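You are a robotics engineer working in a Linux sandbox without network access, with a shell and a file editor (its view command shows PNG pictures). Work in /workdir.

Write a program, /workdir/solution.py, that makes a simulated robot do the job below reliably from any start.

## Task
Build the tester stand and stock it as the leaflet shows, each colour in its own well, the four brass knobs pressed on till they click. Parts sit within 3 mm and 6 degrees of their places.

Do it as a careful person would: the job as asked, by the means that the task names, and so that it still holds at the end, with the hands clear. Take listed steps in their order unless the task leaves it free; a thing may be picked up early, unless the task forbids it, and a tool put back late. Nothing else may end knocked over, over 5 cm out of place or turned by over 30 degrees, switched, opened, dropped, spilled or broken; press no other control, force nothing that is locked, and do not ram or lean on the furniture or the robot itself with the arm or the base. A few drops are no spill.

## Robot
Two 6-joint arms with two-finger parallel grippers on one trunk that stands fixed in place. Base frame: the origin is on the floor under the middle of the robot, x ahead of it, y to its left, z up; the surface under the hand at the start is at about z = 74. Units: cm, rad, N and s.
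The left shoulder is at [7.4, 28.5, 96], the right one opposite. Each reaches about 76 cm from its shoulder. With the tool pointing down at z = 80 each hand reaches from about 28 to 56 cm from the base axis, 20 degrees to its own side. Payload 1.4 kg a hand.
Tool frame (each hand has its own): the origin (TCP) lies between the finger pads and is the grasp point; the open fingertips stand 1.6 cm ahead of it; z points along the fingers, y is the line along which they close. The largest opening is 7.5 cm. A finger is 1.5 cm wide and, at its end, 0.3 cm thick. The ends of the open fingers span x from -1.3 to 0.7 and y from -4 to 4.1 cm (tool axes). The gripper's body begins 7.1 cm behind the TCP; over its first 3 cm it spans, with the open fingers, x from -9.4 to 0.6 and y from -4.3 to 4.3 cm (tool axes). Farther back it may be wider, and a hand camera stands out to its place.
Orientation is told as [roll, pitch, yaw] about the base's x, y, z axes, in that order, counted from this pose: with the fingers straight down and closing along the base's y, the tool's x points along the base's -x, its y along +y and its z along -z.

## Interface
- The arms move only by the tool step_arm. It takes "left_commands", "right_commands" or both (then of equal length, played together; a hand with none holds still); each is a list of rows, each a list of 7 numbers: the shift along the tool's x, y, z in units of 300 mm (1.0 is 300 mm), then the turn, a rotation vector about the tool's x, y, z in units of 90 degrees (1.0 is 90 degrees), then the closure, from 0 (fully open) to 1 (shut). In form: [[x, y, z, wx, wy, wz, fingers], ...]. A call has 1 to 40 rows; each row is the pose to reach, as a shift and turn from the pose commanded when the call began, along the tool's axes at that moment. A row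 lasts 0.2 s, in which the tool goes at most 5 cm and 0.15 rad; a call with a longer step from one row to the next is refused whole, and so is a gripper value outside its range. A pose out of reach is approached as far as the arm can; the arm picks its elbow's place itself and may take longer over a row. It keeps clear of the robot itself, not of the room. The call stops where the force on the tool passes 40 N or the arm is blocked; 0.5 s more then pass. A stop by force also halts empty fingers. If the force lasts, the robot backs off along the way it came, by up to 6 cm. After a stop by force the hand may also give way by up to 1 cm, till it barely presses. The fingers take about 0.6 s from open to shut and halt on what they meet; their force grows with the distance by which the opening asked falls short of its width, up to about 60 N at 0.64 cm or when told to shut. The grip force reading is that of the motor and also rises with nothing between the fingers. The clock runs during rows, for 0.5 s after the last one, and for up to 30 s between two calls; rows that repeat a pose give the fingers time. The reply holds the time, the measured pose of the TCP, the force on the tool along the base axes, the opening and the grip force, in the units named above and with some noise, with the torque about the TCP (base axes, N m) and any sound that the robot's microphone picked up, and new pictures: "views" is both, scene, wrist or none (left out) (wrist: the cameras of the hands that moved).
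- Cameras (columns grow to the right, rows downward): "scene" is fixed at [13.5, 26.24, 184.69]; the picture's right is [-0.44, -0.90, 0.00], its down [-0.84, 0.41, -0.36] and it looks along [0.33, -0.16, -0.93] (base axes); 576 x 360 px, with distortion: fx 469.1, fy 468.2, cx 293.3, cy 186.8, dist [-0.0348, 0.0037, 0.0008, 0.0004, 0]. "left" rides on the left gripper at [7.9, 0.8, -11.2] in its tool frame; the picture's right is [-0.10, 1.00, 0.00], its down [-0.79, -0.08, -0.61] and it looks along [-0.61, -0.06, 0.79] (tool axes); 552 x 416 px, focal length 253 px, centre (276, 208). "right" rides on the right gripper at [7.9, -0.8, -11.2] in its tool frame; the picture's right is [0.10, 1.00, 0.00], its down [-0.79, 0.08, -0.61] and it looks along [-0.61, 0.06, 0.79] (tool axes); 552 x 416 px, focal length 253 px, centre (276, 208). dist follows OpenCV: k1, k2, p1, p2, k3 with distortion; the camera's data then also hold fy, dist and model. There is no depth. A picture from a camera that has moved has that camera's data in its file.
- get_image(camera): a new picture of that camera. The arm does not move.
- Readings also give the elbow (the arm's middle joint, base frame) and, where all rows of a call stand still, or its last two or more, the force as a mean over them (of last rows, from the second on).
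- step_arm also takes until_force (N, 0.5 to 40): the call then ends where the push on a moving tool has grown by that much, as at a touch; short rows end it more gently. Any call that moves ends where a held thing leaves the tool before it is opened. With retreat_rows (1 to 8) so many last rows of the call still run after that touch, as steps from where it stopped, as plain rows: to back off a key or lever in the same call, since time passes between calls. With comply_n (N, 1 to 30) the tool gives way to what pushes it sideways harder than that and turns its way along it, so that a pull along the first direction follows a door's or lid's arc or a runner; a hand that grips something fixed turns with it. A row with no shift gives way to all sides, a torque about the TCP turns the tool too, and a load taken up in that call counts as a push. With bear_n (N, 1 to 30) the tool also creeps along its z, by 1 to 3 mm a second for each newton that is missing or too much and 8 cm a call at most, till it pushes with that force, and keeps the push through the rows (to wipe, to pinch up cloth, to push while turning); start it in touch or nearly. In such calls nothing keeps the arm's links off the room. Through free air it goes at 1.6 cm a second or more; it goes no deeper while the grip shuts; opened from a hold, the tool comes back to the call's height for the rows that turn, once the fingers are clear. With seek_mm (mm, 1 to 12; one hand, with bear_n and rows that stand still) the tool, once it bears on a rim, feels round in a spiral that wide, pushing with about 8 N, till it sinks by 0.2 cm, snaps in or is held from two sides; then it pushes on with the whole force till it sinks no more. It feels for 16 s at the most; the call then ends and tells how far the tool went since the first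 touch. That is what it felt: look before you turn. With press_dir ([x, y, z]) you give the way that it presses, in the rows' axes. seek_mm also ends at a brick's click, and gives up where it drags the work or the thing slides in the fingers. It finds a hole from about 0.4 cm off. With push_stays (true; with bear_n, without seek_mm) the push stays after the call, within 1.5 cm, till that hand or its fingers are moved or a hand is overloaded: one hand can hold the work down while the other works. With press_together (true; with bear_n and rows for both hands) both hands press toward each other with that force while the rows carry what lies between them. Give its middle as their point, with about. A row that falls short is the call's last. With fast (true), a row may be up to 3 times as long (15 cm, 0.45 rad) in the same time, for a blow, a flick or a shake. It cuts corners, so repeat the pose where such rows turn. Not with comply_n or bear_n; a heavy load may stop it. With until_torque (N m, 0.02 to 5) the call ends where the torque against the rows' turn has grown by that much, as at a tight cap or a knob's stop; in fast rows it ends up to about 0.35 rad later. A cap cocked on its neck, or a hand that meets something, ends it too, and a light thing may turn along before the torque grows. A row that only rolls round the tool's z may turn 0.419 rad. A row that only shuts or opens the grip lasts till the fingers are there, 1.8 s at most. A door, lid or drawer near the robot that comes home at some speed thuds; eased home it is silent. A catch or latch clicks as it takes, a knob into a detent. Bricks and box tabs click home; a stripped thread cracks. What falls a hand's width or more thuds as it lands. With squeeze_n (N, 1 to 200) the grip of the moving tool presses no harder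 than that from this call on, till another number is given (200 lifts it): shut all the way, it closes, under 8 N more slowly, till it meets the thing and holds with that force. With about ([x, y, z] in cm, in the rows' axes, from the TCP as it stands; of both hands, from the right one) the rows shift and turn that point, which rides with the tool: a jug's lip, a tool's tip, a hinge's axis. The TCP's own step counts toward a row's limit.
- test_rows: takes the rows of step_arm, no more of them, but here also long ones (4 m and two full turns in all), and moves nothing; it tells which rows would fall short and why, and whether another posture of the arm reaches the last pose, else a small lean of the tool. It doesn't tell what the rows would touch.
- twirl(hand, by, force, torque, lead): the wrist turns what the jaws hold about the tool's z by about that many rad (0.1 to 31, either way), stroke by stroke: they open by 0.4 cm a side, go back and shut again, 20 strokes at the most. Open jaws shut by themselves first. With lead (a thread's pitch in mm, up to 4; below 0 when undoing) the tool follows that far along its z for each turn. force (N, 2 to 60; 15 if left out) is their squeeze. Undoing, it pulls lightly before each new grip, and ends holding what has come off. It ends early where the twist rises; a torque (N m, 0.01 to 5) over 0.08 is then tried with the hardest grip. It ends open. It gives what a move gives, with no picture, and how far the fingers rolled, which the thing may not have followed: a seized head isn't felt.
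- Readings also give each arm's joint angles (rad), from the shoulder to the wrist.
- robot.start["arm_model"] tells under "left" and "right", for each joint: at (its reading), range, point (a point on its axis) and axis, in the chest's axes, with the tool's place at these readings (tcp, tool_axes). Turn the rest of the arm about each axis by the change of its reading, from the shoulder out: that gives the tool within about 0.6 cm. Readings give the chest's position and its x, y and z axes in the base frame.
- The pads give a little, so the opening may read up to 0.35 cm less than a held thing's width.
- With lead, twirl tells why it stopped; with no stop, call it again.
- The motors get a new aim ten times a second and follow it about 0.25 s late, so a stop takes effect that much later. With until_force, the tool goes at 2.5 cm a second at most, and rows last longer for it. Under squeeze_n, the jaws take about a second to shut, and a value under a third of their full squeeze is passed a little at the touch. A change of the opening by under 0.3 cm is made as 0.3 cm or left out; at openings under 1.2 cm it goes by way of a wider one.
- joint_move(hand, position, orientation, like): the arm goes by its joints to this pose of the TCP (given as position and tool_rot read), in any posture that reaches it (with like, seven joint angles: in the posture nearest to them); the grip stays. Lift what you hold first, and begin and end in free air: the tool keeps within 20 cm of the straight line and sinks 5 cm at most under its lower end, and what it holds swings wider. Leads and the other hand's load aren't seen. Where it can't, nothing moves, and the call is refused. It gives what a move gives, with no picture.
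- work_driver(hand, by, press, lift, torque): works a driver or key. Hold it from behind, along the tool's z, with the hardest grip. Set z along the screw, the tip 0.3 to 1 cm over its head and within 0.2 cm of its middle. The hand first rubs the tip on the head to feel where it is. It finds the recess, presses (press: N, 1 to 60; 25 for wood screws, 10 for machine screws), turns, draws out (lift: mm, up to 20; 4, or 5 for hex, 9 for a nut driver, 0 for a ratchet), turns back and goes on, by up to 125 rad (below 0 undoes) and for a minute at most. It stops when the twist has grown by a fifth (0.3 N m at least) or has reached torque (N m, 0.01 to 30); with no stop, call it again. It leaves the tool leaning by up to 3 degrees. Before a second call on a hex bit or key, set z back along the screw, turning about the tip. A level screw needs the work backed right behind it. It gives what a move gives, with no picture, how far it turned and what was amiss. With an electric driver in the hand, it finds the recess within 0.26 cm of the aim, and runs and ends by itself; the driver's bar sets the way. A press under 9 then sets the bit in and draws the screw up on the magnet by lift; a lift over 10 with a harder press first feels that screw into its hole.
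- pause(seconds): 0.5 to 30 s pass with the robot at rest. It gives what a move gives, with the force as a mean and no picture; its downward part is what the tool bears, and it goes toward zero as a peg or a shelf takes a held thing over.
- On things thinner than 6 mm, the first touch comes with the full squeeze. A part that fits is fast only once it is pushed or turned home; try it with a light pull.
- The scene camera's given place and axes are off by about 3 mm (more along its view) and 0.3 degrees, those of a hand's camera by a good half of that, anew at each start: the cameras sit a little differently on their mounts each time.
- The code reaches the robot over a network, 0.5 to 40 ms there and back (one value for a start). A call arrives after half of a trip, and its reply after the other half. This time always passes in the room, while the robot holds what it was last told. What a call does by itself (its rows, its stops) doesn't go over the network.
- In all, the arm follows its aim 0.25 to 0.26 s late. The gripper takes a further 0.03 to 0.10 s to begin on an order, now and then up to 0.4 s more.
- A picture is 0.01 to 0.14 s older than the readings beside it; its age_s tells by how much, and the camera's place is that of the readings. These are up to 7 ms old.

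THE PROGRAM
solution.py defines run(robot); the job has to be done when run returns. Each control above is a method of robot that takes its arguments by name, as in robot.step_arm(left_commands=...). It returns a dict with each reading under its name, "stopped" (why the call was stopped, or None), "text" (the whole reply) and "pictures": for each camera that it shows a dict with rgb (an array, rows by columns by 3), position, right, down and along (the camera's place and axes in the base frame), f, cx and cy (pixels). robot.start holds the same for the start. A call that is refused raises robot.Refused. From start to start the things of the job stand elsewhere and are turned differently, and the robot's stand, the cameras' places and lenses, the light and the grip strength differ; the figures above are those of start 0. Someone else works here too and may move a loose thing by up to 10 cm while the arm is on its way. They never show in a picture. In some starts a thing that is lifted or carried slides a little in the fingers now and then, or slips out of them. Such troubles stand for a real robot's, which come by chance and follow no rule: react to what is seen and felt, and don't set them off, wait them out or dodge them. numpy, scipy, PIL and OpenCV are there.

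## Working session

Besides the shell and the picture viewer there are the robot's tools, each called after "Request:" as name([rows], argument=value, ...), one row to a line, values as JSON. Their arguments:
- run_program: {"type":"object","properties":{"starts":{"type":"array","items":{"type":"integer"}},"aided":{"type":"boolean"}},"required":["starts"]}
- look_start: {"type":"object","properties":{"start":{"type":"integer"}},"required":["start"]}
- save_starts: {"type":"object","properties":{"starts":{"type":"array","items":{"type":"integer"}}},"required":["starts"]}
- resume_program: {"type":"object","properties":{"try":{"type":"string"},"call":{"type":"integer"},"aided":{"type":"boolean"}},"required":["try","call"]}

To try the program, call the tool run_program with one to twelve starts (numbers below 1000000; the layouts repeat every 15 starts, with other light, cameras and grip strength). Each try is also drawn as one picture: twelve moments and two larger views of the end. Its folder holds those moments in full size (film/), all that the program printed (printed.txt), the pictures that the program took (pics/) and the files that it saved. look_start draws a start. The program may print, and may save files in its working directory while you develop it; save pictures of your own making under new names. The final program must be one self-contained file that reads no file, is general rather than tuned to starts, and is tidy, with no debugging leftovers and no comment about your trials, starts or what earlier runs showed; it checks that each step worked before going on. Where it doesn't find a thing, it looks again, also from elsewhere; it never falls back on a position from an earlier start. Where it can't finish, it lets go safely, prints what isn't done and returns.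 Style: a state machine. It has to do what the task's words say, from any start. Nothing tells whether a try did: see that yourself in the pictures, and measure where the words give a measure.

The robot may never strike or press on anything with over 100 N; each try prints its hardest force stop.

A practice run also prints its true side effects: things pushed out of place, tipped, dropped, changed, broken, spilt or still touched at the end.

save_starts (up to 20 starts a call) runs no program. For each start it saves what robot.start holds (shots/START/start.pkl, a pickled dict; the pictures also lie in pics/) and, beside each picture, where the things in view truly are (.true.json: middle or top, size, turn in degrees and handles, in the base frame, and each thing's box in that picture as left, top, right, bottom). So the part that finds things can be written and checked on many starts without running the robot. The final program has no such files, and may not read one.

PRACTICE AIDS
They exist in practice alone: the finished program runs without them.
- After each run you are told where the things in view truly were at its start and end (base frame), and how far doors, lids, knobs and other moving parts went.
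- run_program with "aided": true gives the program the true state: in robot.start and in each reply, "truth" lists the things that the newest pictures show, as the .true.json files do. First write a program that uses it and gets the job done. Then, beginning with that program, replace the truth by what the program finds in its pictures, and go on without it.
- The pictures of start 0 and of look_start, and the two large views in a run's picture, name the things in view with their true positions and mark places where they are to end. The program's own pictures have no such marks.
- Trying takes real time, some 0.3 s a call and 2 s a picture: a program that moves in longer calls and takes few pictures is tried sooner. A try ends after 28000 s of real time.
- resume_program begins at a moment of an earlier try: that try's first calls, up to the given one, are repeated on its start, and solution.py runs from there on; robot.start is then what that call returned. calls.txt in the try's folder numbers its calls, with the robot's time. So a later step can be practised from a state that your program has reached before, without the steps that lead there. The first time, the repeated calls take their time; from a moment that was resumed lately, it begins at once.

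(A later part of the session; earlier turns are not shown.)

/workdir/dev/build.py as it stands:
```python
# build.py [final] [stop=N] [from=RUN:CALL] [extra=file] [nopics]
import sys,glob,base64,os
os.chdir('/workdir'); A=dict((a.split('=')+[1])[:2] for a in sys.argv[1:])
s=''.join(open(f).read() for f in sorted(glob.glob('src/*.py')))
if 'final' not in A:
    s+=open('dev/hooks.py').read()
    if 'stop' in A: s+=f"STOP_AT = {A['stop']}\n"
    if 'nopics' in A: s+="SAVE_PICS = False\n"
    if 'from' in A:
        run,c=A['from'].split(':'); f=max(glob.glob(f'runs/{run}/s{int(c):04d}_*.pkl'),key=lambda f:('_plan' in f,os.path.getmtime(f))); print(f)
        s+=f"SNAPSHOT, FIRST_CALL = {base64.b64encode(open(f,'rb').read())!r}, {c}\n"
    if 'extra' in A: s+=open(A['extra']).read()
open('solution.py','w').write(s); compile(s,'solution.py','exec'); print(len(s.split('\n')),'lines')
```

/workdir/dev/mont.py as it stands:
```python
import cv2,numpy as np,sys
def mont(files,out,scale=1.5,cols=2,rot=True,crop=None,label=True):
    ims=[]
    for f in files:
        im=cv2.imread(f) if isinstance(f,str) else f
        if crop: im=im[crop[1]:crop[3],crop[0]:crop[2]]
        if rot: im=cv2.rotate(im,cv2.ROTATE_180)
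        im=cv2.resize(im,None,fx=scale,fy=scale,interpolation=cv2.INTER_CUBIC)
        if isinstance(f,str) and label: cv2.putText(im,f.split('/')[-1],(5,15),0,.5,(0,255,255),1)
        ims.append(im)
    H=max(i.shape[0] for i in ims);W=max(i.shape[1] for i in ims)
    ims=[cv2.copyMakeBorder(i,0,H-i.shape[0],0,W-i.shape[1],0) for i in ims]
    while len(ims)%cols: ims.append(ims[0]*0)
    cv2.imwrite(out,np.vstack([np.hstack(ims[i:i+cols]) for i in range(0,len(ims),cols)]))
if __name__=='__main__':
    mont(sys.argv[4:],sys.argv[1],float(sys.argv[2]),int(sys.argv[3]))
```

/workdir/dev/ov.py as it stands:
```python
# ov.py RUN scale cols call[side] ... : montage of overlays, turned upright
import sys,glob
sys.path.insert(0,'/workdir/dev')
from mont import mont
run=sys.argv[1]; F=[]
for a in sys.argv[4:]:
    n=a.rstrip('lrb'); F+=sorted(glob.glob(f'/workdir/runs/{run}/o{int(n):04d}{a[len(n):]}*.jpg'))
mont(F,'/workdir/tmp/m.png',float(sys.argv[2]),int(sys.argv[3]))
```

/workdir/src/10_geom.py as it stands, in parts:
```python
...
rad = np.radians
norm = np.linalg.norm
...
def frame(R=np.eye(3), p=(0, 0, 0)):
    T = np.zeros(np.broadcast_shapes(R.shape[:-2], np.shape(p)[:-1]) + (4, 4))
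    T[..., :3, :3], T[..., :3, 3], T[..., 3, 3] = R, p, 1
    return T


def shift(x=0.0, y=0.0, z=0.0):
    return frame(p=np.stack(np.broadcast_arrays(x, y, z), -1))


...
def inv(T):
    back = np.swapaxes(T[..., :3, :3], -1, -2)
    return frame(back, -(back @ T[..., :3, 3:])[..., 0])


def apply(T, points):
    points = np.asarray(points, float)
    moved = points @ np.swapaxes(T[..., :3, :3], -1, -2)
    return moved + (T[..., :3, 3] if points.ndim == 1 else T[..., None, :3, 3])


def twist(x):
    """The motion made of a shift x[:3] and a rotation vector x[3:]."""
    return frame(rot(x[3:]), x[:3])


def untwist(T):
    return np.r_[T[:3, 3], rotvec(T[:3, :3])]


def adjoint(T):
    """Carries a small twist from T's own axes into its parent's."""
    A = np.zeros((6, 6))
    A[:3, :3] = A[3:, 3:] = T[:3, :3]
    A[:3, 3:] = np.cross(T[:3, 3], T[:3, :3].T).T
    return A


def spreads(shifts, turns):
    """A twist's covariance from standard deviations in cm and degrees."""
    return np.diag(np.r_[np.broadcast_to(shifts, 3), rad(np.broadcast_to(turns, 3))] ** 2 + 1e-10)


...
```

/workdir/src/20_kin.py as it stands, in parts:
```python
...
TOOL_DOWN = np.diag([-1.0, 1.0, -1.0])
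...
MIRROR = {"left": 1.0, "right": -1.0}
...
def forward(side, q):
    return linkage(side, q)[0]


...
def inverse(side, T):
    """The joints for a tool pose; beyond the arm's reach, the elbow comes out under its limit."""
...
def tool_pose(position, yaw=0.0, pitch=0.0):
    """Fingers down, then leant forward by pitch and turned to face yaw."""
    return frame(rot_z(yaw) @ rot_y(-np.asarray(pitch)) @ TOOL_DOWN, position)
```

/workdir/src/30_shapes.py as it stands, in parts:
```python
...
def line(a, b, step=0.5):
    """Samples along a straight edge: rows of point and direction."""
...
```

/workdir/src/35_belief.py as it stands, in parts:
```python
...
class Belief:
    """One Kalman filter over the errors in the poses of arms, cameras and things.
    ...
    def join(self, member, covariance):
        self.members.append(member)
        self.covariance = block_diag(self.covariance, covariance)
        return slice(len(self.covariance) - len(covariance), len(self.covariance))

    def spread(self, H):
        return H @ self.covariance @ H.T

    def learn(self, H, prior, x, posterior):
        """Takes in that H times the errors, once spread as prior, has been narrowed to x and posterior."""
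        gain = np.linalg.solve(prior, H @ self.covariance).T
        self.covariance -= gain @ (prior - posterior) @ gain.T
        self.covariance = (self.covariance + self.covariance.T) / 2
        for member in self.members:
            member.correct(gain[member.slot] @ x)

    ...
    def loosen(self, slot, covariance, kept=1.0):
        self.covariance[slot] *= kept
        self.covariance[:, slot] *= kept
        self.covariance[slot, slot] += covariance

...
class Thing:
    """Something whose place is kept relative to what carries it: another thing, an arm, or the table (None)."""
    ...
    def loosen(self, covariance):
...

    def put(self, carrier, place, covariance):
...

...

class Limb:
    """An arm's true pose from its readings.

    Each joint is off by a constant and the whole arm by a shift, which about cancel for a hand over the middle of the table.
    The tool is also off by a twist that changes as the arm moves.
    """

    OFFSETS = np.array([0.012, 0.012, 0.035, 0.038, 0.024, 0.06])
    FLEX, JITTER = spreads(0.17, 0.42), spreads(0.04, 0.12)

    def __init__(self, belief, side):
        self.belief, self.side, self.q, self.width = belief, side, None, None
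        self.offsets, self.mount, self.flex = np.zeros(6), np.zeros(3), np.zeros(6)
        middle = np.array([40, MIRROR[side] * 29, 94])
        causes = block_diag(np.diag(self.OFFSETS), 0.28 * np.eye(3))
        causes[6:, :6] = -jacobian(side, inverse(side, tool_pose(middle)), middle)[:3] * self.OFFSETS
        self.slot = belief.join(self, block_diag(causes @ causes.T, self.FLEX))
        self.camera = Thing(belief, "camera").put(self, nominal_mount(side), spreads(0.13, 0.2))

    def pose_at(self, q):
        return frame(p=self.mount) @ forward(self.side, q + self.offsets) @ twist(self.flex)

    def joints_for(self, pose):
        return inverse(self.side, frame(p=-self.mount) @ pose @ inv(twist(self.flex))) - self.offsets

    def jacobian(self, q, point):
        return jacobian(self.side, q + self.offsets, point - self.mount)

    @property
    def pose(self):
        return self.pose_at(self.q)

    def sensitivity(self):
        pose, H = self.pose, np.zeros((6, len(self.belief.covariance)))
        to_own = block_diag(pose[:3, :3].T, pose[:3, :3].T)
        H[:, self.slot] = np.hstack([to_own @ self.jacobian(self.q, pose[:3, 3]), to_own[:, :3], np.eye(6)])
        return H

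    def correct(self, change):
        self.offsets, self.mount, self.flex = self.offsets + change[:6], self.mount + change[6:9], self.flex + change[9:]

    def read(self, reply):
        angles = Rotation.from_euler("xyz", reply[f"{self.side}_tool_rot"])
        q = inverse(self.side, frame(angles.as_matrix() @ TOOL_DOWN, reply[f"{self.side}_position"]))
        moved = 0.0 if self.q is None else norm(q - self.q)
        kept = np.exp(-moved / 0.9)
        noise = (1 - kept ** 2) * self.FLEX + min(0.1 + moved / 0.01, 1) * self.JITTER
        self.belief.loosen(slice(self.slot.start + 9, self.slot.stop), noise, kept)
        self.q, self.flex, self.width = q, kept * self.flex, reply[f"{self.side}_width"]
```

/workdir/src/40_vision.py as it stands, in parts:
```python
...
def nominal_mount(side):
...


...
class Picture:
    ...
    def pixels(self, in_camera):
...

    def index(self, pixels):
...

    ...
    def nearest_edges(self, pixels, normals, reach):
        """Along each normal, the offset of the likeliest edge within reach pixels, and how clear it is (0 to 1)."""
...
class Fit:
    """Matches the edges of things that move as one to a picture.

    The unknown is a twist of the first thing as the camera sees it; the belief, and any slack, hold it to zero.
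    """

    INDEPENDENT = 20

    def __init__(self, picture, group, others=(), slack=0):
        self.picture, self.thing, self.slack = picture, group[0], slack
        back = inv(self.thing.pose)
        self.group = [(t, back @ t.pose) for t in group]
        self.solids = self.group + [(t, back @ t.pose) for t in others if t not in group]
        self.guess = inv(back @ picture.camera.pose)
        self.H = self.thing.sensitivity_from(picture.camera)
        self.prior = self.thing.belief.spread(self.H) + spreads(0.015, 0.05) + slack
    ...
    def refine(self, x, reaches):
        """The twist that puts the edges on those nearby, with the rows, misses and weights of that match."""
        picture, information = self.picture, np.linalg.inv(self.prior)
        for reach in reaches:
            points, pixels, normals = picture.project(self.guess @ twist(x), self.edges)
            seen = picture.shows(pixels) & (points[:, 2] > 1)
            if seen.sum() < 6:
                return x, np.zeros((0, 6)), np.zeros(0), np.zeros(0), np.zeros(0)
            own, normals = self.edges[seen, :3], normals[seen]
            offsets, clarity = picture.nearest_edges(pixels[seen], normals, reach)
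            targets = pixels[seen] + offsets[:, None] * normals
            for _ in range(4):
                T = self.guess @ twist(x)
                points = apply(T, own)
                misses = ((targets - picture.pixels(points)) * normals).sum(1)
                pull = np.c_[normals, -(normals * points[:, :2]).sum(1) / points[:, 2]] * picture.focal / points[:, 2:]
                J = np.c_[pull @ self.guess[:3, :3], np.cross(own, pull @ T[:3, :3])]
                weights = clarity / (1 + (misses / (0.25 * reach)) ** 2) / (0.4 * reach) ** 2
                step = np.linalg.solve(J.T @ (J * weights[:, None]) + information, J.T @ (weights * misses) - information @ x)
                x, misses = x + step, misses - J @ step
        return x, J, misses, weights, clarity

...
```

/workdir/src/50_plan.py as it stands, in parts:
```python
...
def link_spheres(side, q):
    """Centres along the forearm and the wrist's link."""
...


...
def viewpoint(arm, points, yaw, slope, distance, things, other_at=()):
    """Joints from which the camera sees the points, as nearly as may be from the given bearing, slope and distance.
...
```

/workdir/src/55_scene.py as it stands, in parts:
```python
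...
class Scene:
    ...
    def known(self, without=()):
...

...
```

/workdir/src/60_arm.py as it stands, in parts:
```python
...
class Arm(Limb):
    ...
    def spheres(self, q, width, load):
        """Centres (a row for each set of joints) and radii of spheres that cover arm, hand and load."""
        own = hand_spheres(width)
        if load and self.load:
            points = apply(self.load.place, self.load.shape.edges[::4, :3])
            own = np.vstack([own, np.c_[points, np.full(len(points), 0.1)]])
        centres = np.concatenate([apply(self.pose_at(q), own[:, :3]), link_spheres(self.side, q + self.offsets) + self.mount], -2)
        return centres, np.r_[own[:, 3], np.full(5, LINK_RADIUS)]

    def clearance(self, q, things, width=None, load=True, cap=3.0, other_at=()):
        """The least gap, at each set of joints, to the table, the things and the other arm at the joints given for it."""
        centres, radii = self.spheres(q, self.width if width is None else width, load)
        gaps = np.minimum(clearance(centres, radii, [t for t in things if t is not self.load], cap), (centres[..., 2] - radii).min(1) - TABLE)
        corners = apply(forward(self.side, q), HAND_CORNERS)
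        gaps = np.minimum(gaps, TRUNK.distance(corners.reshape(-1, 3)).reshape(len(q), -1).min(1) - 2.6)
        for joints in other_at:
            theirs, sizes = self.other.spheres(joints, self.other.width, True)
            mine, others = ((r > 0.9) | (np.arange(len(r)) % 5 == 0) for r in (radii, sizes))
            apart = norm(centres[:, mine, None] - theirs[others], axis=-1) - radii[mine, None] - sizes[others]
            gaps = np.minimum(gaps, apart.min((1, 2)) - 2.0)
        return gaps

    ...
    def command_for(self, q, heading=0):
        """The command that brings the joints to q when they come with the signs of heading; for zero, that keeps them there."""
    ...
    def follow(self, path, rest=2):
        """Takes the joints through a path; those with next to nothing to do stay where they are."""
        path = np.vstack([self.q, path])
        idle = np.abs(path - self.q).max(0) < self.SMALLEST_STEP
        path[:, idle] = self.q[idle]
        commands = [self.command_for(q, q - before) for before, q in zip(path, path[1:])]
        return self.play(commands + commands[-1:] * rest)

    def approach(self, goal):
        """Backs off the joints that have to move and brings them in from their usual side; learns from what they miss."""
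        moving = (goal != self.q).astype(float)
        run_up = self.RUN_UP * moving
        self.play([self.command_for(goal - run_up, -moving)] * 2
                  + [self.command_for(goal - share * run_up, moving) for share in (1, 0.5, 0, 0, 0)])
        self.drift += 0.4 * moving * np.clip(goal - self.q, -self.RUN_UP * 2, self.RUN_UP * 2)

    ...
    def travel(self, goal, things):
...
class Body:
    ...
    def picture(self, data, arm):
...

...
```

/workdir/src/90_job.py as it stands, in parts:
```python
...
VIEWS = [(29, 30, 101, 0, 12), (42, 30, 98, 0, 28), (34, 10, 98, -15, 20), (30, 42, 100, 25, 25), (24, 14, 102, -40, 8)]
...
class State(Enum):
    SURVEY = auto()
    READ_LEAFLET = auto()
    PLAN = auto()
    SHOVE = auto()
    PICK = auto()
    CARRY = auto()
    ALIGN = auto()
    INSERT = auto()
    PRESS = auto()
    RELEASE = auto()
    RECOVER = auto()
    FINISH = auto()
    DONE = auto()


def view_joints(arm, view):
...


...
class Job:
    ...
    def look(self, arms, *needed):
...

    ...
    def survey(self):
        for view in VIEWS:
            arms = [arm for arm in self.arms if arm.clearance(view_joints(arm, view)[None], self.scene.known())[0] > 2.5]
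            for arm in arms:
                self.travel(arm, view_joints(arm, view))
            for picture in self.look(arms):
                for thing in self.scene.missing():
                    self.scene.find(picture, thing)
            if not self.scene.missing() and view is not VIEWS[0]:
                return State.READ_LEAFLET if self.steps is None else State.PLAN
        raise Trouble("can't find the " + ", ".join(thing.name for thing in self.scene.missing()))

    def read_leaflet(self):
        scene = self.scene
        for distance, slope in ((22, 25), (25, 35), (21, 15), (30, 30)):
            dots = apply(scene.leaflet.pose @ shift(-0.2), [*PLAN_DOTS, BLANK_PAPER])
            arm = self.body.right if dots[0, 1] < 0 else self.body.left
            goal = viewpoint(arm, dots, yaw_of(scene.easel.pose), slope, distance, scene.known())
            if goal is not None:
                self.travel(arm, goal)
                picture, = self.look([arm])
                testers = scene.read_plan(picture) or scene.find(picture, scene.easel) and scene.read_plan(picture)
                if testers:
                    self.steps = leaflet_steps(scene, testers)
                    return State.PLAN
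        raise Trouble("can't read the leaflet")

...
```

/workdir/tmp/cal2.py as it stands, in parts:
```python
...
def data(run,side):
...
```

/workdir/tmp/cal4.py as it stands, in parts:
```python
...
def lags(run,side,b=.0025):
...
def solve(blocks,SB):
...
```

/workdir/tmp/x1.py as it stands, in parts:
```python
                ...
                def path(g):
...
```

```bash
cd /workdir && python3 - <<'EOF'
import re
p='src/35_belief.py'; s=open(p).read()
i=s.index('class Limb:')
s=s[:i]+'''class Limb:
    """An arm's true pose from its readings.

    Each joint is off by a constant and the whole arm by a small motion, which about cancel for a hand over the middle of the table.
    Each joint also lags by its gear's play, and the tool is off by a twist that changes as the arm moves.
    """

    OFFSETS = np.array([0.012, 0.012, 0.03, 0.06, 0.035, 0.06])
    PLAY = np.array([2.8, 1.2, 0.4, 0.6, 1.7, 1.1]) / 1000
    MOUNT, FLEX, JITTER = spreads(0.3, (0.2, 0.7, 0)), spreads(0.12, 0.28), spreads(0.03, 0.08)

    def __init__(self, belief, side):
        self.belief, self.side, self.q, self.width = belief, side, None, None
        self.offsets, self.mount, self.flex, self.lag = np.zeros((4, 6))
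        self.middle, self.via = np.array([40, MIRROR[side] * 29, 94]), []
        causes = block_diag(np.diag(self.OFFSETS), np.sqrt(self.MOUNT))
        causes[6:9, :6] = -jacobian(side, inverse(side, tool_pose(self.middle)), self.middle)[:3] * self.OFFSETS
        self.slot = belief.join(self, block_diag(causes @ causes.T, self.FLEX))
        self.camera = Thing(belief, "camera").put(self, nominal_mount(side), spreads(0.15, 0.22))

    @property
    def stand(self):
        return frame(p=self.middle) @ twist(self.mount) @ frame(p=-self.middle)

    def pose_at(self, q):
        return self.stand @ forward(self.side, q + self.offsets + self.lag) @ twist(self.flex)

    def joints_for(self, pose):
        return inverse(self.side, inv(self.stand) @ pose @ inv(twist(self.flex))) - self.offsets - self.lag

    def jacobian(self, q, point):
        return jacobian(self.side, q + self.offsets, apply(inv(self.stand), point))

    @property
    def pose(self):
        return self.pose_at(self.q)

    def sensitivity(self):
        pose, H = self.pose, np.zeros((6, len(self.belief.covariance)))
        joints = block_diag(pose[:3, :3].T, pose[:3, :3].T) @ self.jacobian(self.q, pose[:3, 3])
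        H[:, self.slot] = np.hstack([joints, adjoint(inv(pose) @ frame(p=self.middle)), np.eye(6)])
        return H

    def correct(self, change):
        self.offsets, self.mount, self.flex = np.array([self.offsets, self.mount, self.flex]) + change.reshape(3, 6)

    def read(self, reply):
        angles = Rotation.from_euler("xyz", reply[f"{self.side}_tool_rot"])
        q = inverse(self.side, frame(angles.as_matrix() @ TOOL_DOWN, reply[f"{self.side}_position"]))
        before = q if self.q is None else self.q
        for step in np.diff([before, *self.via, q], axis=0):
            self.lag = np.clip(self.lag - step * (np.abs(step) > self.PLAY / 3), -self.PLAY, self.PLAY)
        moved = norm(q - before)
        kept = np.exp(-moved / 0.9)
        noise = (1 - kept ** 2) * self.FLEX + min(0.1 + moved / 0.01, 1) * self.JITTER
        self.belief.loosen(slice(self.slot.stop - 6, self.slot.stop), noise, kept)
        self.q, self.flex, self.via, self.width = q, kept * self.flex, [], reply[f"{self.side}_width"]
'''
open(p,'w').write(s)

p='src/60_arm.py'; s=open(p).read()
s=s.replace("link_spheres(self.side, q + self.offsets) + self.mount], -2)","apply(self.stand, link_spheres(self.side, q + self.offsets))], -2)")
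s=s.replace("""        commands = [self.command_for(q, q - before) for before, q in zip(path, path[1:])]
""","""        commands = [self.command_for(q, q - before) for before, q in zip(path, path[1:])]
        self.via = [q for q in path[1:-1] if norm(q - path[-1]) > 0.05]
""")
s=s.replace("""        run_up = self.RUN_UP * moving
""","""        run_up, goal = self.RUN_UP * moving, goal + (self.lag + self.PLAY) * moving
        self.via = [np.where(moving, goal - 2 * run_up, self.q)]
""")
open(p,'w').write(s)

p='src/40_vision.py'; s=open(p).read()
s=s.replace("""            own, normals = self.edges[seen, :3], normals[seen]
            offsets, clarity = picture.nearest_edges(pixels[seen], normals, reach)
            targets = pixels[seen] + offsets[:, None] * normals
""","""            own, normals = self.edges[seen, :3], normals[seen]
            grain = np.maximum(self.FINEST * picture.focal / points[seen, 2:], 1)
            offsets, clarity = picture.nearest_edges(pixels[seen], normals * grain, reach)
            targets, normals = pixels[seen] + offsets[:, None] * normals * grain, normals / grain
""")
s=s.replace('''    INDEPENDENT = 20
''','''    INDEPENDENT, FINEST = 20, 0.07
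''')
s=s.replace('''the belief, and any slack, hold it to zero.
''','''the belief, and any slack, hold it to zero.
    Misses count in pixels or, close up, in units of FINEST cm.
''')
open(p,'w').write(s)
EOF
cat > tmp/cal5.py <<'EOF'
# replay the calibration data through the Limb filter: prediction errors as a function of the number of views
exec(open('/workdir/tmp/cal4.py').read().split('sets=')[0])
errs={}
for run in D:
  for side in ('left','right'):
    Q,E,rows=data(run,side); L=lags(run,side); B=Belief(); a=Limb(B,side); a.q=Q[0]; line=[]
    for k,(q,r) in enumerate(zip(Q,rows)):
        T=forward(side,q); a.read({side+'_tool_rot':Rotation.from_matrix(T[:3,:3]@TOOL_DOWN).as_euler('xyz'),side+'_position':T[:3,3],side+'_width':7}); a.lag=L[r[0]]*a.PLAY
        true=r[3]@nominal_mount(side); x=untwist(inv(a.camera.pose)@true); H=a.camera.sensitivity(); Rm=spreads(.05,.12)
        S=B.spread(H)+Rm; m=np.sqrt(x@np.linalg.solve(S,x)); line.append(m)
        e=untwist(inv(a.camera.pose@shift(z=15))@true@shift(z=15)); errs.setdefault(k,[]).append(norm(e[:3])*10)
        if m<8: B.learn(H,S,x,0)
    print(run[4:],side[0],np.round(line,1))
print([round(float(np.median(v)),1) for k,v in errs.items()]); print([round(float(np.max(v)),1) for k,v in errs.items()])
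EOF
python3 tmp/cal5.py
```

```text
start1 l [1.6 1.9 1.  1.5 1.  1.3 0.4 2.6 1.1 0.6 1.  1.4 0.6 1.1 1.2 0.9 0.8 1.1 1.6 1.2 1.3 3.  1.  0.6 1.4 3.1 1.5 1.8 0.7 0.7]
start1 r [1.4 1.3 1.9 1.8 1.  0.9 0.8 1.3 1.2 1.6 1.7 1.1 0.8 1.5 0.7 0.8 1.  1.1 0.5 1.4 0.6 0.7 0.6 1.6 0.7 1.1 1.7 1.6 2.8 1.4 1.8]
start13 l [ 1.4  1.4  1.3  0.9  1.4 13.   0.7  2.4  1.3  2.7  1.3  0.9  0.7  1.3  1.3  1.   0.3  0.4  0.8  1.7  0.5  0.7  1.3  0.9  0.6  1.1  1.   0.6  1.   1.1]
start13 r [0.9 1.5 1.7 1.5 1.  0.7 1.4 0.9 1.2 1.5 0.4 0.8 1.  0.6 0.8 0.5 0.9 1.1 0.8 1.1 0.5 0.4 0.7 1.1 0.9 0.8 1.3 0.7 0.9 0.8]
start12 l [0.8 2.2 0.6 0.9 1.9 1.5 1.3 2.  0.9 1.3]
start12 r [0.8 0.8 2.6 1.5 1.5 1.4 1.7 1.6 1.1 2.3]
start14 l [1.1 1.1 0.9 0.9 3.6 4.9 1.6 2.1 1.7 1.  2.4 1.7 0.8 4.2 2.  1.1 1.  1.1 1.2 2.9 1.2 1.4 1.5 1.2 8.4 1.5 1.  2.2 1.  0.9]
start14 r [1.3 1.2 1.  0.9 1.4 2.  0.8 1.3 1.8 1.3 0.9 0.6 1.5 1.  0.6 1.1 0.8 1.3 1.  0.5 0.3 1.1 1.5 0.7 0.9 1.4 0.6 1.3 0.9 0.9]
start6 l [2.4 2.6 3.3 0.8 1.5 1.6 1.2 2.4 0.4 1.8 1.2 2.  1.2 1.2 1.  1.  1.4 1.1 0.8 1.8 1.5 1.3 1.2 2.  1.7]
start6 r [ 1.1  2.   1.4  1.8  1.5  1.   3.   2.5 12.9 13.3  1.1  1.8  1.3  1.1  0.9  0.5  1.4  1.   0.7  0.5  2.4  1.   0.8  1.1  1.2]
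[4.6, 3.0, 2.3, 1.3, 1.8, 1.3, 1.1, 1.7, 1.3, 1.7, 1.3, 1.5, 0.7, 1.0, 0.8, 0.9, 0.8, 1.1, 0.8, 1.3, 1.0, 1.2, 1.1, 1.0, 0.8, 1.3, 1.0, 0.9, 0.8, 0.8, 2.2]
[15.7, 7.8, 6.8, 2.5, 3.4, 19.8, 2.0, 3.5, 3.0, 19.7, 1.5, 3.0, 1.6, 1.9, 1.1, 1.3, 1.2, 1.6, 1.5, 1.9, 2.6, 1.7, 1.9, 1.6, 8.4, 2.2, 1.1, 2.6, 1.2, 1.2, 2.2]
```

```bash
cd /workdir && python3 - <<'EOF'
p='src/90_job.py'; s=open(p).read()
s=s.replace("""    SURVEY = auto()
""","""    SURVEY = auto()
    CALIBRATE = auto()
""")
s=s.replace("return State.READ_LEAFLET if self.steps is None else State.PLAN","return State.CALIBRATE if self.steps is None else State.PLAN")
s=s.replace("""    def read_leaflet(self):
""","""    def calibrate(self):
        \"\"\"Views known things from very different postures, which tells how far each arm is off its readings.\"\"\"
        scene = self.scene
        for arm, outer in zip(self.arms, (scene.rack, scene.tray)):
            for thing, bearing, slope in ((outer, 10, 20), (scene.base, -10, 68), (scene.base, -50, 30)):
                points = apply(thing.pose, [(-3, 6 * MIRROR[arm.side], 3)])
                goal = viewpoint(arm, points, rad(bearing) * MIRROR[arm.side], slope, 26, scene.known())
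                if goal is not None:
                    self.travel(arm, goal)
                    self.look([arm])
            self.travel(arm, view_joints(arm, VIEWS[0]))
        return State.READ_LEAFLET

    def read_leaflet(self):
""")
open(p,'w').write(s)
p='src/60_arm.py'; s=open(p).read()
s=s.replace("apart.min((1, 2)) - 2.0)","apart.min((1, 2)) - 3.0)")
open(p,'w').write(s)
EOF
python3 dev/build.py stop=16
```

```text
1922 lines
```

Request:
run_program(starts=[6,2,3,8], aided=true)

```text
start 6: the program ran to its end; ended at 129 s after 55 calls; force stops 0; side effects: none; picture: runs/020_start6/film.png
truly, at the start (base frame, cm): tester stand base middle [45.4, -2.8, 75.2], turned -91.0 degrees; stepped side panel middle [64.0, 20.0, 80.2], turned -91.0 degrees; stepped side panel middle [63.9, 14.5, 80.2], turned -91.0 degrees; plain shelf middle [35.9, 31.2, 74.7], turned -100.0 degrees; slotted shelf middle [51.8, 34.0, 74.7], turned -87.0 degrees; name board middle [62.6, 30.3, 80.6], turned -91.0 degrees; pink tester middle [47.0, -29.7, 78.1], turned 108.0 degrees; purple tester middle [33.3, -22.3, 78.1], turned -101.0 degrees; red tester middle [45.7, -38.5, 78.1], turned 172.0 degrees; green tester middle [33.6, -38.2, 78.1], turned -11.0 degrees; orange tester middle [40.7, -24.4, 78.1], turned 84.0 degrees; blue tester middle [40.0, -30.4, 78.1], turned -36.0 degrees; blotter holder middle [58.2, -26.8, 78.8], turned -79.0 degrees; blotter holder middle [59.0, -31.3, 78.8], turned -79.0 degrees; blotter holder middle [59.9, -35.7, 78.8], turned -79.0 degrees; blotter holder middle [60.8, -40.1, 78.8], turned -79.0 degrees
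truly, at the end (base frame, cm): tester stand base middle [45.4, -2.8, 75.2], turned -91.0 degrees; stepped side panel middle [64.2, 20.1, 80.2], turned -90.0 degrees; stepped side panel middle [48.2, -15.3, 80.4], turned -91.0 degrees; plain shelf middle [35.9, 31.2, 74.7], turned -100.0 degrees; slotted shelf middle [51.8, 34.0, 74.7], turned -87.0 degrees; name board middle [62.8, 30.4, 80.6], turned -90.0 degrees; pink tester middle [47.0, -29.7, 78.1], turned 108.0 degrees; purple tester middle [33.3, -22.3, 78.1], turned -101.0 degrees; red tester middle [45.7, -38.5, 78.1], turned 172.0 degrees; green tester middle [33.6, -38.2, 78.1], turned -11.0 degrees; orange tester middle [40.7, -24.4, 78.1], turned 84.0 degrees; blue tester middle [40.0, -30.4, 78.1], turned -36.0 degrees; blotter holder middle [58.2, -26.8, 78.8], turned -79.0 degrees; blotter holder middle [59.0, -31.3, 78.8], turned -79.0 degrees; blotter holder middle [59.9, -35.7, 78.8], turned -79.0 degrees; blotter holder middle [60.8, -40.1, 78.8], turned -79.0 degrees
Not done: the right arm fell short

start 2: the program ran to its end; ended at 241 s after 119 calls; force stops 0; side effects: none; picture: runs/020_start2/film.png
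truly, at the start (base frame, cm): tester stand base middle [46.2, 0.9, 75.2], turned -83.0 degrees; stepped side panel middle [63.9, 29.4, 80.2], turned -79.0 degrees; stepped side panel middle [65.0, 24.0, 80.2], turned -79.0 degrees; plain shelf middle [28.4, 34.0, 74.7], turned -118.0 degrees; slotted shelf middle [49.0, 36.6, 74.7], turned -90.0 degrees; name board middle [60.5, 39.2, 80.6], turned -79.0 degrees; pink tester middle [48.1, -25.4, 78.1], turned 112.0 degrees; purple tester middle [33.4, -20.3, 78.1], turned -86.0 degrees; red tester middle [51.2, -36.9, 78.1], turned -168.0 degrees; green tester middle [29.4, -32.5, 78.1], turned -13.0 degrees; orange tester middle [48.1, -19.2, 78.1], turned 75.0 degrees; blue tester middle [41.6, -22.1, 78.1], turned -40.0 degrees; blotter holder middle [61.4, -21.6, 78.8], turned -87.0 degrees; blotter holder middle [61.6, -26.1, 78.8], turned -87.0 degrees; blotter holder middle [61.9, -30.6, 78.8], turned -87.0 degrees; blotter holder middle [62.2, -35.1, 78.8], turned -87.0 degrees
truly, at the end (base frame, cm): tester stand base middle [46.2, 0.9, 75.2], turned -83.0 degrees; stepped side panel middle [47.7, 13.7, 80.4], turned -83.0 degrees; stepped side panel middle [50.6, -11.2, 80.4], turned -83.0 degrees; plain shelf middle [28.2, 31.0, 74.7], turned -118.0 degrees; slotted shelf middle [49.0, 36.6, 74.7], turned -90.0 degrees; name board middle [60.5, 39.2, 80.6], turned -79.0 degrees; pink tester middle [48.1, -25.4, 78.1], turned 112.0 degrees; purple tester middle [33.4, -20.3, 78.1], turned -86.0 degrees; red tester middle [51.2, -36.9, 78.1], turned -168.0 degrees; green tester middle [29.4, -32.5, 78.1], turned -13.0 degrees; orange tester middle [48.1, -19.2, 78.1], turned 75.0 degrees; blue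 tester middle [41.6, -22.1, 78.1], turned -40.0 degrees; blotter holder middle [61.4, -21.6, 78.8], turned -87.0 degrees; blotter holder middle [61.6, -26.1, 78.8], turned -87.0 degrees; blotter holder middle [61.9, -30.6, 78.8], turned -87.0 degrees; blotter holder middle [62.2, -35.1, 78.8], turned -87.0 degrees
Not done: no clear way for the right arm

start 3: the program ran to its end; ended at 136 s after 57 calls; force stops 0; side effects: tester cheek is still touched; picture: runs/020_start3/film.png
truly, at the start (base frame, cm): tester stand base middle [50.6, -7.6, 75.2], turned -92.0 degrees; stepped side panel middle [67.1, 17.4, 80.2], turned -80.0 degrees; stepped side panel middle [68.1, 12.0, 80.2], turned -80.0 degrees; plain shelf middle [34.5, 25.5, 74.7], turned -117.0 degrees; slotted shelf middle [50.6, 27.0, 74.7], turned -80.0 degrees; name board middle [63.9, 27.3, 80.6], turned -80.0 degrees; pink tester middle [48.7, -35.1, 78.1], turned 96.0 degrees; purple tester middle [34.3, -22.8, 78.1], turned -94.0 degrees; red tester middle [46.3, -42.0, 78.1], turned 165.0 degrees; green tester middle [28.6, -36.4, 78.1], turned -14.0 degrees; orange tester middle [45.6, -27.8, 78.1], turned 64.0 degrees; blue tester middle [42.9, -35.8, 78.1], turned -68.0 degrees; blotter holder middle [58.9, -32.3, 78.8], turned -88.0 degrees; blotter holder middle [59.0, -36.8, 78.8], turned -88.0 degrees; blotter holder middle [59.2, -41.3, 78.8], turned -88.0 degrees; blotter holder middle [59.3, -45.8, 78.8], turned -88.0 degrees
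truly, at the end (base frame, cm): tester stand base middle [50.6, -7.6, 75.2], turned -92.0 degrees; stepped side panel middle [67.2, 17.4, 80.2], turned -80.0 degrees; stepped side panel middle [54.1, 5.0, 81.8], turned -93.0 degrees; plain shelf middle [34.5, 25.5, 74.7], turned -117.0 degrees; slotted shelf middle [50.6, 27.0, 74.7], turned -80.0 degrees; name board middle [63.9, 27.3, 80.6], turned -80.0 degrees; pink tester middle [48.7, -35.1, 78.1], turned 96.0 degrees; purple tester middle [34.3, -22.8, 78.1], turned -94.0 degrees; red tester middle [46.3, -42.0, 78.1], turned 165.0 degrees; green tester middle [28.6, -36.4, 78.1], turned -14.0 degrees; orange tester middle [45.6, -27.8, 78.1], turned 64.0 degrees; blue tester middle [42.9, -35.8, 78.1], turned -68.0 degrees; blotter holder middle [58.9, -32.3, 78.8], turned -88.0 degrees; blotter holder middle [59.0, -36.8, 78.8], turned -88.0 degrees; blotter holder middle [59.2, -41.3, 78.8], turned -88.0 degrees; blotter holder middle [59.3, -45.8, 78.8], turned -88.0 degrees
Not done: the side panel didn't go in

start 8: the program ran to its end; ended at 258 s after 122 calls; force stops 0; side effects: tester low is still touched; picture: runs/020_start8/film.png
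truly, at the start (base frame, cm): tester stand base middle [47.0, -8.1, 75.2], turned -87.0 degrees; stepped side panel middle [65.0, 20.3, 80.2], turned -77.0 degrees; stepped side panel middle [66.3, 14.9, 80.2], turned -77.0 degrees; plain shelf middle [34.5, 26.2, 74.7], turned -99.0 degrees; slotted shelf middle [48.3, 27.9, 74.7], turned -91.0 degrees; name board middle [61.3, 30.0, 80.6], turned -77.0 degrees; pink tester middle [48.9, -35.4, 78.1], turned 99.0 degrees; purple tester middle [32.1, -23.4, 78.1], turned -58.0 degrees; red tester middle [48.7, -41.5, 78.1], turned -162.0 degrees; green tester middle [28.0, -32.1, 78.1], turned 39.0 degrees; orange tester middle [41.7, -28.1, 78.1], turned 82.0 degrees; blue tester middle [39.5, -35.4, 78.1], turned -34.0 degrees; blotter holder middle [62.3, -29.3, 78.8], turned -85.0 degrees; blotter holder middle [62.6, -33.8, 78.8], turned -85.0 degrees; blotter holder middle [63.0, -38.2, 78.8], turned -85.0 degrees; blotter holder middle [63.4, -42.7, 78.8], turned -85.0 degrees
truly, at the end (base frame, cm): tester stand base middle [47.0, -8.1, 75.2], turned -87.0 degrees; stepped side panel middle [49.3, 4.5, 80.4], turned -87.0 degrees; stepped side panel middle [50.7, -20.4, 80.4], turned -87.0 degrees; plain shelf middle [34.5, 26.1, 77.1], turned -99.0 degrees; slotted shelf middle [48.3, 27.9, 74.7], turned -91.0 degrees; name board middle [61.3, 30.0, 80.6], turned -77.0 degrees; pink tester middle [48.9, -35.4, 78.1], turned 99.0 degrees; purple tester middle [32.1, -23.4, 78.1], turned -58.0 degrees; red tester middle [48.7, -41.5, 78.1], turned -162.0 degrees; green tester middle [28.0, -32.1, 78.1], turned 39.0 degrees; orange tester middle [41.7, -28.1, 78.1], turned 82.0 degrees; blue tester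 middle [39.5, -35.4, 78.1], turned -34.0 degrees; blotter holder middle [62.3, -29.3, 78.8], turned -85.0 degrees; blotter holder middle [62.6, -33.8, 78.8], turned -85.0 degrees; blotter holder middle [63.0, -38.2, 78.8], turned -85.0 degrees; blotter holder middle [63.4, -42.7, 78.8], turned -85.0 degrees
Not done: the right arm fell short
```

```bash
cd /workdir; sed -n '/READ_LEAF/,$p' runs/020_start6/log.txt | cut -c1-230; echo; sed -n '/CARRY/,$p' runs/020_start3/log.txt | cut -c1-230
```

```text
== c22 t59 READ_LEAFLET  (99)
  c23 63.9 r travel.follow n20 dq[  61 1045 -630 -904  138  150] p[ 64.44 -27.99  84.95] w7.5 F[-8.5, -1.9, 0.4] 
   pic c24 r: !leaflet 0.89/181/0.5
     ['green tester', 'orange tester', 'blue tester', 'pink tester', 'purple tester', 'red tester']
== c24 t65 PLAN side panel (20)
     left cost 0.9 pinch [1.2 0.  6.5] pitch 45 cpu 0.1 
== c24 t65 PICK side panel (20)
  c25 72.5 r travel.follow n31 dq[ -258  -303   367   646  -850 -1744] p[ 46.33 -30.17  86.75] w7.5 F[6.9, -1.3, -0.1] 
  c26 77.7 l travel.follow n23 dq[ -337  1021  -424 -1146  -228  -239] p[63.05 14.84 85.64] w2.6 F[-8.0, 2.9, 0.6] 
   pic c27 l: side pa 0.88/152/0.6 [ 0.5 -0.4  0.1 -0.1 -0.1  0. ]
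      true [18.2  17.62  6.2 ] z[74.6, 85.8] yaw0 est [18.2  17.54  6.21] yaw0.3
  c28 80.6 l straight.follow n7 dq[  2 138 -63 -70   1  -3] p[64.68 14.65 81.33] w2.6 F[-9.2, 2.6, 1.4] 
  c29 app 0345 left[ 1  0  5 -8  1 -2] [-0.   0.2 -0.9] drift[ 0  0  0 -3  0  0]
   pic c30 l: side pa 0.78/165/1.3 [0.7 0.3 0.2 0.1 0.3 0.6]
      true [18.7  17.53  6.2 ] z[74.6, 85.8] yaw1 est [18.25 17.56  6.2 ] yaw0.6
     miss 0.9 [-1.1 -0.7  0.5 -0.   0.4 -0.5] h-0.04
  c31 85.3 l shut.rest n6 dq[-3  0  0  0  7 -4] p[64.86 14.64 81.55] w1.15 F[-1.2, 1.0, -0.2] 
  c32 87.6 l straight.follow n9 dq[  2 -46 -24  82   3   2] p[64.57 14.68 83.73] w1.15 F[-1.5, 0.5, -5.1] 
   pic c33 l: rack 0.88/269/4.0; side pa 0.83/126/3.6 [0.1 3.9 0.3 0.4 1.1 0.2]
      true [18.29 17.82  8.2 ] z[76.5, 87.9] yaw1 est [18.02 17.77  8.28] yaw0.1
== c33 t88 CARRY side panel (20)
  c34 93.5 l travel.follow n21 dq[-682  261 -651  617 -427 -590] p[ 47.84 -15.51  87.06] w1.15 F[-3.0, 5.3, -0.6] 
   pic c35 l: base 0.88/68/3.0 [-0.2 -4.6  2.5 -0.7 -0.   0.2]; side pa 0.93/124/1.0 [ 0.2 -0.1  0.  -0.4  0.1 -0. ]
   pic c35 r: base 0.83/185/1.8 [-4.5  1.5 -0.7 -0.   0.4  0.1]; !slotted 0.63/134/0.3; !side pa 0.64/129/2.1 [ 2.   0.5  0.2  0.1 -0.2 -0. ]; side pa 0.76/132/0.5 [ 3.2  0.8  1.1  0.5 -1.4 -0.7]
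      true [  2.12 -12.36  11.3 ] z[79.6, 90.9] yaw0 est [  2.02 -12.42  11.39] yaw-0.1
  c36 96.9 l straight.follow n6 dq[ 18  72 -50 -36  20  11] p[ 48.91 -15.83  84.33] w1.15 F[-5.9, 9.7, -0.6] 
== c36 t97 ALIGN side panel (20)
  c37 app 0345 left[  2  -3 -10   7   4   0] [ 1.3 -0.7  4.7] drift[1 0 0 1 2 0]
   pic c38 l: base 0.99/84/3.1 [ 0.8 -1.2  2.1 -0.1 -0.1 -0.1]; side pa 0.89/124/2.1 [-0.2 -0.5 -1.3 -0.4  0.3  0.2]
   pic c38 r: base 0.81/207/0.5 [ 0.1  0.5 -0.3 -0.1 -0.1 -0. ]; side pa 0.80/147/0.2 [-0.1  0.3 -0.   0.1  0.1  0.1]
      true [  2.92 -12.55   8.3 ] z[76.7, 88.0] yaw0 est [  2.93 -12.57   8.37] yaw0.2
     miss 2.4 [ 1.6  0.  -0.   0.1 -0.5 -0.2] h0.37
  c39 app 01345 left[  0   1 -14   4  -1  -1] [ 1.4 -2.1  4.1] drift[1 0 0 2 1 0]
  c40 app 3 left[  1  -4   7 -13   0   2] [ 1.4 -1.   1.1] drift[ 1  0  0 -3  1  0]
  c41 app 13 left[-2 -4  3 -8 -2  0] [ 0.4 -1.7  2.4] drift[ 1 -1  0 -6  1  0]
  c42 app 3 left[ 1 -7 -7  8  2 -1] [ 0.7 -0.3  5.3] drift[ 1 -1  0 -3  1  0]
  c43 app 0145 left[ -4  -5  -7   9 -10  -5] [-0.8 -1.   5. ] drift[ 0 -3  0 -3 -1 -2]
  c44 app 01345 left[  0   2 -17  -3   0   4] [ 2.3 -3.4  4.4] drift[ 0 -2  0 -4 -1 -1]
  c45 app 3 left[  2   1 -10   0   1   0] [ 2.2 -1.1  2.9] drift[ 0 -2  0 -4 -1 -1]
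  c46 app 13 left[  1  -2 -15  12   0   2] [ 1.1 -0.7  5.4] drift[ 0 -3  0  1 -1 -1]
   pic c47 l: base 0.99/82/1.1 [-1.5  0.1 -0.4 -0.1  0.2 -0. ]; side pa 0.91/124/0.8 [-0.1 -0.1 -0.4 -0.1  0.2 -0. ]
   pic c47 r: base 0.79/208/1.4 [-0.4 -0.1 -1.3 -0.2 -0.  -0. ]; side pa 0.78/149/0.5 [-0.4  0.3 -0.   0.1  0.4  0. ]
      true [  3.12 -12.55   8.4 ] z[76.8, 88.1] yaw0 est [  3.08 -12.56   8.44] yaw0.0
     miss 0.7 [-0.3  0.2  0.   0.5  0.1 -0. ] h0.44
== c47 t117 INSERT side panel (20)
  c48 118.3 l sink.follow n2 dq[  0   2  31 -24   2   0] p[ 48.78 -15.16  82.73] w1.15 F[-4.0, 6.2, -0.8] 
  c49 119.2 l sink.bear n2 dq[  0  29 -13 -11  -2   1] p[ 48.85 -15.26  81.58] w1.15 F[-8.1, 11.2, 0.8] 
  c50 120.2 l sink.bear n2 dq[ 0  0  1 -5  0  0] p[ 48.91 -15.34  81.59] w1.15 F[4.2, -9.1, 5.3] 
     sunk 1.68 of 1.5
== c50 t120 RELEASE side panel (20)
  c51 120.9 l let_go.rest n1 dq[ 0 -6  8 -3 -2  1] p[ 48.86 -15.29  81.6 ] w1.15 F[-2.2, 3.8, -0.9] 
  c52 122.0 l let_go.rest n3 dq[  0   6 -10  10   1  -2] p[ 48.88 -15.29  81.67] w2.65 F[2.8, -5.4, 0.8] 
  c53 123.9 l straight.follow n7 dq[-23 -93  -8 108 -13 -26] p[ 47.53 -15.23  86.3 ] w2.65 F[6.2, -9.5, -0.8] 
   pic c54 l: base 1.00/85/1.2 [-0.6 -0.   1.8 -0.   0.1 -0. ]; side pa 0.87/151/1.0 [ 0.6 -0.4  1.1  0.1 -0.1 -0.2]
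   pic c54 r: base 0.81/226/1.0 [ 0.1  0.3 -1.  -0.1 -0.1 -0. ]; side pa 0.75/159/0.3 [-0.3  0.4  0.1  0.1  0.   0.1]
      true [  3.02 -12.45   6.4 ] z[74.8, 86.0] yaw0 est [  3.02 -12.56   6.38] yaw-0.2
     error side panel [ 0.  -0.8 -1.2 -0.2  0.2 -0.2] [0.14 0.35]
== c54 t125 PLAN side panel (19)
     left cost 0.7 pinch [3.4 0.  7.6] pitch 30 cpu 0.1 
== c54 t125 PICK side panel (19)
  c55 128.7 r travel.follow n28 dq[  42 -218  -84  260  162  362] p[ 41.77 -30.38  96.08] w7.5 F[6.2, -2.4, 0.8]  right hand out of reach, approached as far as the arm can: row 11 (row 11: the arm would meet the other arm; short b
== c55 t129 RECOVER side panel (19) TROUBLE the right arm fell short
== end c55 t129

== c35 t96 CARRY side panel (21)
  c36 100.6 l travel.follow n15 dq[-231 -568  940 -362   -6  -35] p[51.56  5.22 83.72] w1.14 F[0.4, 0.5, 1.8] 
   pic c37 l: base 0.94/125/1.1 [-1.7 -0.4 -0.1  0.  -0.2 -0.2]; side pa 0.82/55/0.7 [ 0.6 -0.2 -0.1 -0.1  0.1  0.1]
   pic c37 r: base 1.00/207/1.3 [ 0.6  1.2  1.4  0.4 -0.3 -0. ]; side pa 0.91/119/0.8 [-0.7  0.3 -0.2 -0.   0.3  0. ]
      true [ 1.85 12.87 11.8 ] z[80.2, 91.4] yaw1 est [ 1.84 12.86 11.89] yaw0.7
  c38 103.7 l straight.follow n6 dq[  6  84 -20 -68   3  18] p[52.4   4.86 80.98] w1.14 F[-6.2, 3.9, 0.4] 
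== c38 t104 ALIGN side panel (21)
  c39 app 01345 left[ 2  1  1 -4  1  2] [ 0.7  0.9 -0.7] drift[ 4 -5  1 -4 -1  0]
  c40 app 045 left[-1  2  0  0  2  0] [-0.7 -0.4 -1.1] drift[ 4 -5  1 -4  0  0]
  c41 app 045 left[-2  1 -2  4  0 -5] [-0.6 -0.8 -0.1] drift[ 3 -5  1 -4  0 -2]
  c42 app 045 left[-4  0  0  0 -4 -4] [-0.5 -1.3  0.1] drift[ 2 -5  1 -4 -2 -3]
  c43 app 045 left[-2 -1  1 -1  3  0] [-0.8 -1.4 -0. ] drift[ 1 -5  1 -4 -1 -3]
  c44 app 045 left[-1  0  2 -3  7  5] [-0.6 -1.3 -0.3] drift[ 0 -5  1 -4  2 -1]
  c45 app 045 left[-1  0 -1  3 -3  3] [-0.2  0.2  0.1] drift[ 0 -5  1 -4  1  0]
   pic c46 l: base 0.81/120/1.3 [-0.8  1.   0.3  0.1 -0.3 -0. ]; !side pa 0.65/55/0.3 [ 0.2  0.1 -0.  -0.   0.   0.1]; side pa 0.72/54/2.0 [ 1.6  0.6 -0.2  1.8 -0.8  0.6]
   pic c46 r: base 0.99/182/1.5 [ 0.  -0.8 -0.8 -0.  -0.  -0.2]; side pa 0.89/126/1.8 [-2.3  0.4 -0.2 -0.1  0.8 -0.3]
      true [ 3.27 12.32  8.9 ] z[77.3, 88.6] yaw0 est [ 3.2  12.19  8.97] yaw0.4
     miss 1.4 [ 0.2  0.6  0.  -1.2 -0.  -0.4] h0.97
  c47 app 045 left[ 4  0  0  0 -1  1] [ 0.9  1.8 -0.1] drift[ 1 -5  1 -4  0  0]
  c48 app 045 left[ 1  0  1 -2  0 -1] [ 0.3  0.3 -0.1] drift[ 2 -5  1 -4  0  0]
   pic c49 l: base 0.81/121/1.3 [-0.1  0.5  0.4 -0.1 -0.2 -0. ]; !side pa 0.65/55/0.6 [ 0.5  0.   0.   0.1 -0.1 -0. ]; side pa 0.76/59/1.1 [-1.6 -0.2 -3.8  0.4  5.9 -0.5]
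   pic c49 r: base 0.99/169/0.7 [ 0.  -0.1 -0.2 -0.  -0.1 -0. ]; !side pa 0.41/121/1.5 [ 0.3  0.1  0.6 -0.1 -1.3  0.1]; side pa 0.80/127/1.2 [ 1.6  0.3  3.1  0.  -6.   2.1]
      true [ 3.27 12.32  8.9 ] z[77.2, 88.5] yaw-1 est [ 3.23 12.18  8.86] yaw0.3
     miss 1.6 [-0.4  0.8  0.  -1.3  0.1 -0.3] h0.86
  c50 app 0345 left[-1  1 -1  4 -5 -4] [-0.4  0.4 -0.3] drift[ 1 -5  1 -3 -2 -2]
  c51 app 0345 left[ 0  1 -2  7  2  2] [-0.9  0.  -0.4] drift[ 1 -5  1  0 -1 -1]
  c52 app 0345 left[-1 -1  4 -4  1 -4] [-0.6 -0.4 -0.3] drift[ 1 -5  1 -2 -1 -2]
  c53 app 045 left[-1  1 -2  4 -1  0] [-0.3 -0.4  0. ] drift[ 0 -5  1 -2 -1 -2]
   pic c54 l: base 0.82/119/1.1 [-0.7 -0.1  0.2 -0.1 -0.4 -0.2]; side pa 0.74/54/1.3 [ 0.4 -0.3  0.6 -0.3  0.1 -0.7]
   pic c54 r: base 0.99/183/0.4 [-0.1 -0.2 -0.1 -0.  -0.   0. ]; side pa 0.88/126/0.7 [-0.4  0.6  0.   0.   0.2  0. ]
      true [ 3.26 12.52  8.8 ] z[77.1, 88.4] yaw-1 est [ 3.27 12.42  8.81] yaw-0.5
     miss 1.4 [-0.  -0.5 -0.  -0.2 -0.9  0.5] h0.81
== c54 t133 INSERT side panel (21)
  c55 134.3 l sink.follow n2 dq[ 0 13  3 -3  1  0] p[52.84  4.98 80.16] w1.14 F[-0.6, -0.6, 1.3] 
  c56 135.2 l sink.bear n2 dq[-2  8  0  1 -2 -3] p[52.73  5.04 79.76] w1.14 F[-0.7, 0.1, 3.2] 
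  c57 136.2 l sink.bear n2 dq[-2  1  0 -1 -1 -1] p[52.72  5.06 79.73] w1.14 F[-0.6, 1.5, 5.2] 
     sunk 0.24 of 1.5
== c57 t136 RECOVER side panel (21) TROUBLE the side panel didn't go in
== end c57 t136
```

```bash
cd /workdir && python3 dev/ov.py 020_start3 0.7 2 49 54; sed -n '/READ_LEAF/,/CARRY/p' runs/020_start3/log.txt | cut -c1-200
```

```text
== c22 t64 READ_LEAFLET  (99)
  c23 68.5 r travel.follow n19 dq[  45 1092 -820 -591   50   91] p[ 62.41 -28.95  86.06] w7.5 F[-8.0, -1.0, 0.5] 
   pic c24 r: !leaflet 0.90/164/0.4
     ['green tester', 'orange tester', 'blue tester', 'pink tester', 'purple tester', 'red tester']
== c24 t69 PLAN side panel (20)
== c24 t69 PLAN side panel (21)
     left cost 0.8 pinch [-1.   0.   3.2] pitch 40 cpu 0.0 
== c24 t69 PICK side panel (21)
  c25 74.6 r travel.follow n21 dq[  245  -223   385     1  -659 -1048] p[ 51.6  -10.53  86.56] w7.5 F[7.2, 0.9, -0.9] 
  c26 80.5 l travel.follow n26 dq[ -372  1341 -1030  -709  -334  -429] p[65.43 11.56 82.09] w2.57 F[-12.4, 4.9, 0.1] 
   pic c27 l: side pa 0.74/165/0.5 [ 0.2 -0.4  0.  -0.2 -0.1 -0.3]
      true [16.81 20.2   6.2 ] z[74.6, 85.8] yaw12 est [16.83 20.28  6.2 ] yaw11.9
  c28 83.4 l straight.follow n7 dq[ 11 127 -86 -42   3   9] p[66.7  11.78 77.91] w2.57 F[-11.9, 4.2, 1.1] 
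  c29 app 012345 left[ 3 -8  0 -2 -2 -1] [2.5 1.7 5.3] drift[ 1 -3  0  0 -1  0]
  c30 app 012345 left[  3  -5   3 -10  -1   2] [2.7 0.9 3.3] drift[ 2 -5  2 -4 -1  0]
  c31 app 012345 left[ 2 -1 -2  3 -2 -1] [0.5 1.2 1.2] drift[ 3 -6  1 -3 -2  0]
   pic c32 l: !side pa 0.65/104/0.9 [-0.1 -0.2  0.2  0.1 -0.1 -0.3]; side pa 0.74/100/0.5 [-2.4  0.1  0.9  0.2 -0.2 -0.7]
      true [16.81 20.2   6.2 ] z[74.6, 85.8] yaw12 est [16.71 20.24  6.26] yaw11.3
     miss 1.4 [-1.4  1.1 -1.2  0.1 -0.6  0.4] h-0.18
  c33 93.4 l shut.rest n6 dq[-1 -2  3 -1 -5 -2] p[66.95 11.78 78.12] w1.14 F[5.2, -2.6, 0.1] 
  c34 95.8 l straight.follow n9 dq[  1 -24 -60  89   1   2] p[66.93 11.79 80.71] w1.14 F[1.4, -1.9, -3.9] 
   pic c35 l: side pa 0.74/54/0.9 [ 1.9 -0.  -0.4  0.2 -0.3  0.3]
      true [16.81 20.2   8.6 ] z[77.0, 88.3] yaw12 est [16.81 20.24  8.72] yaw11.8
== c35 t96 CARRY side panel (21)
```

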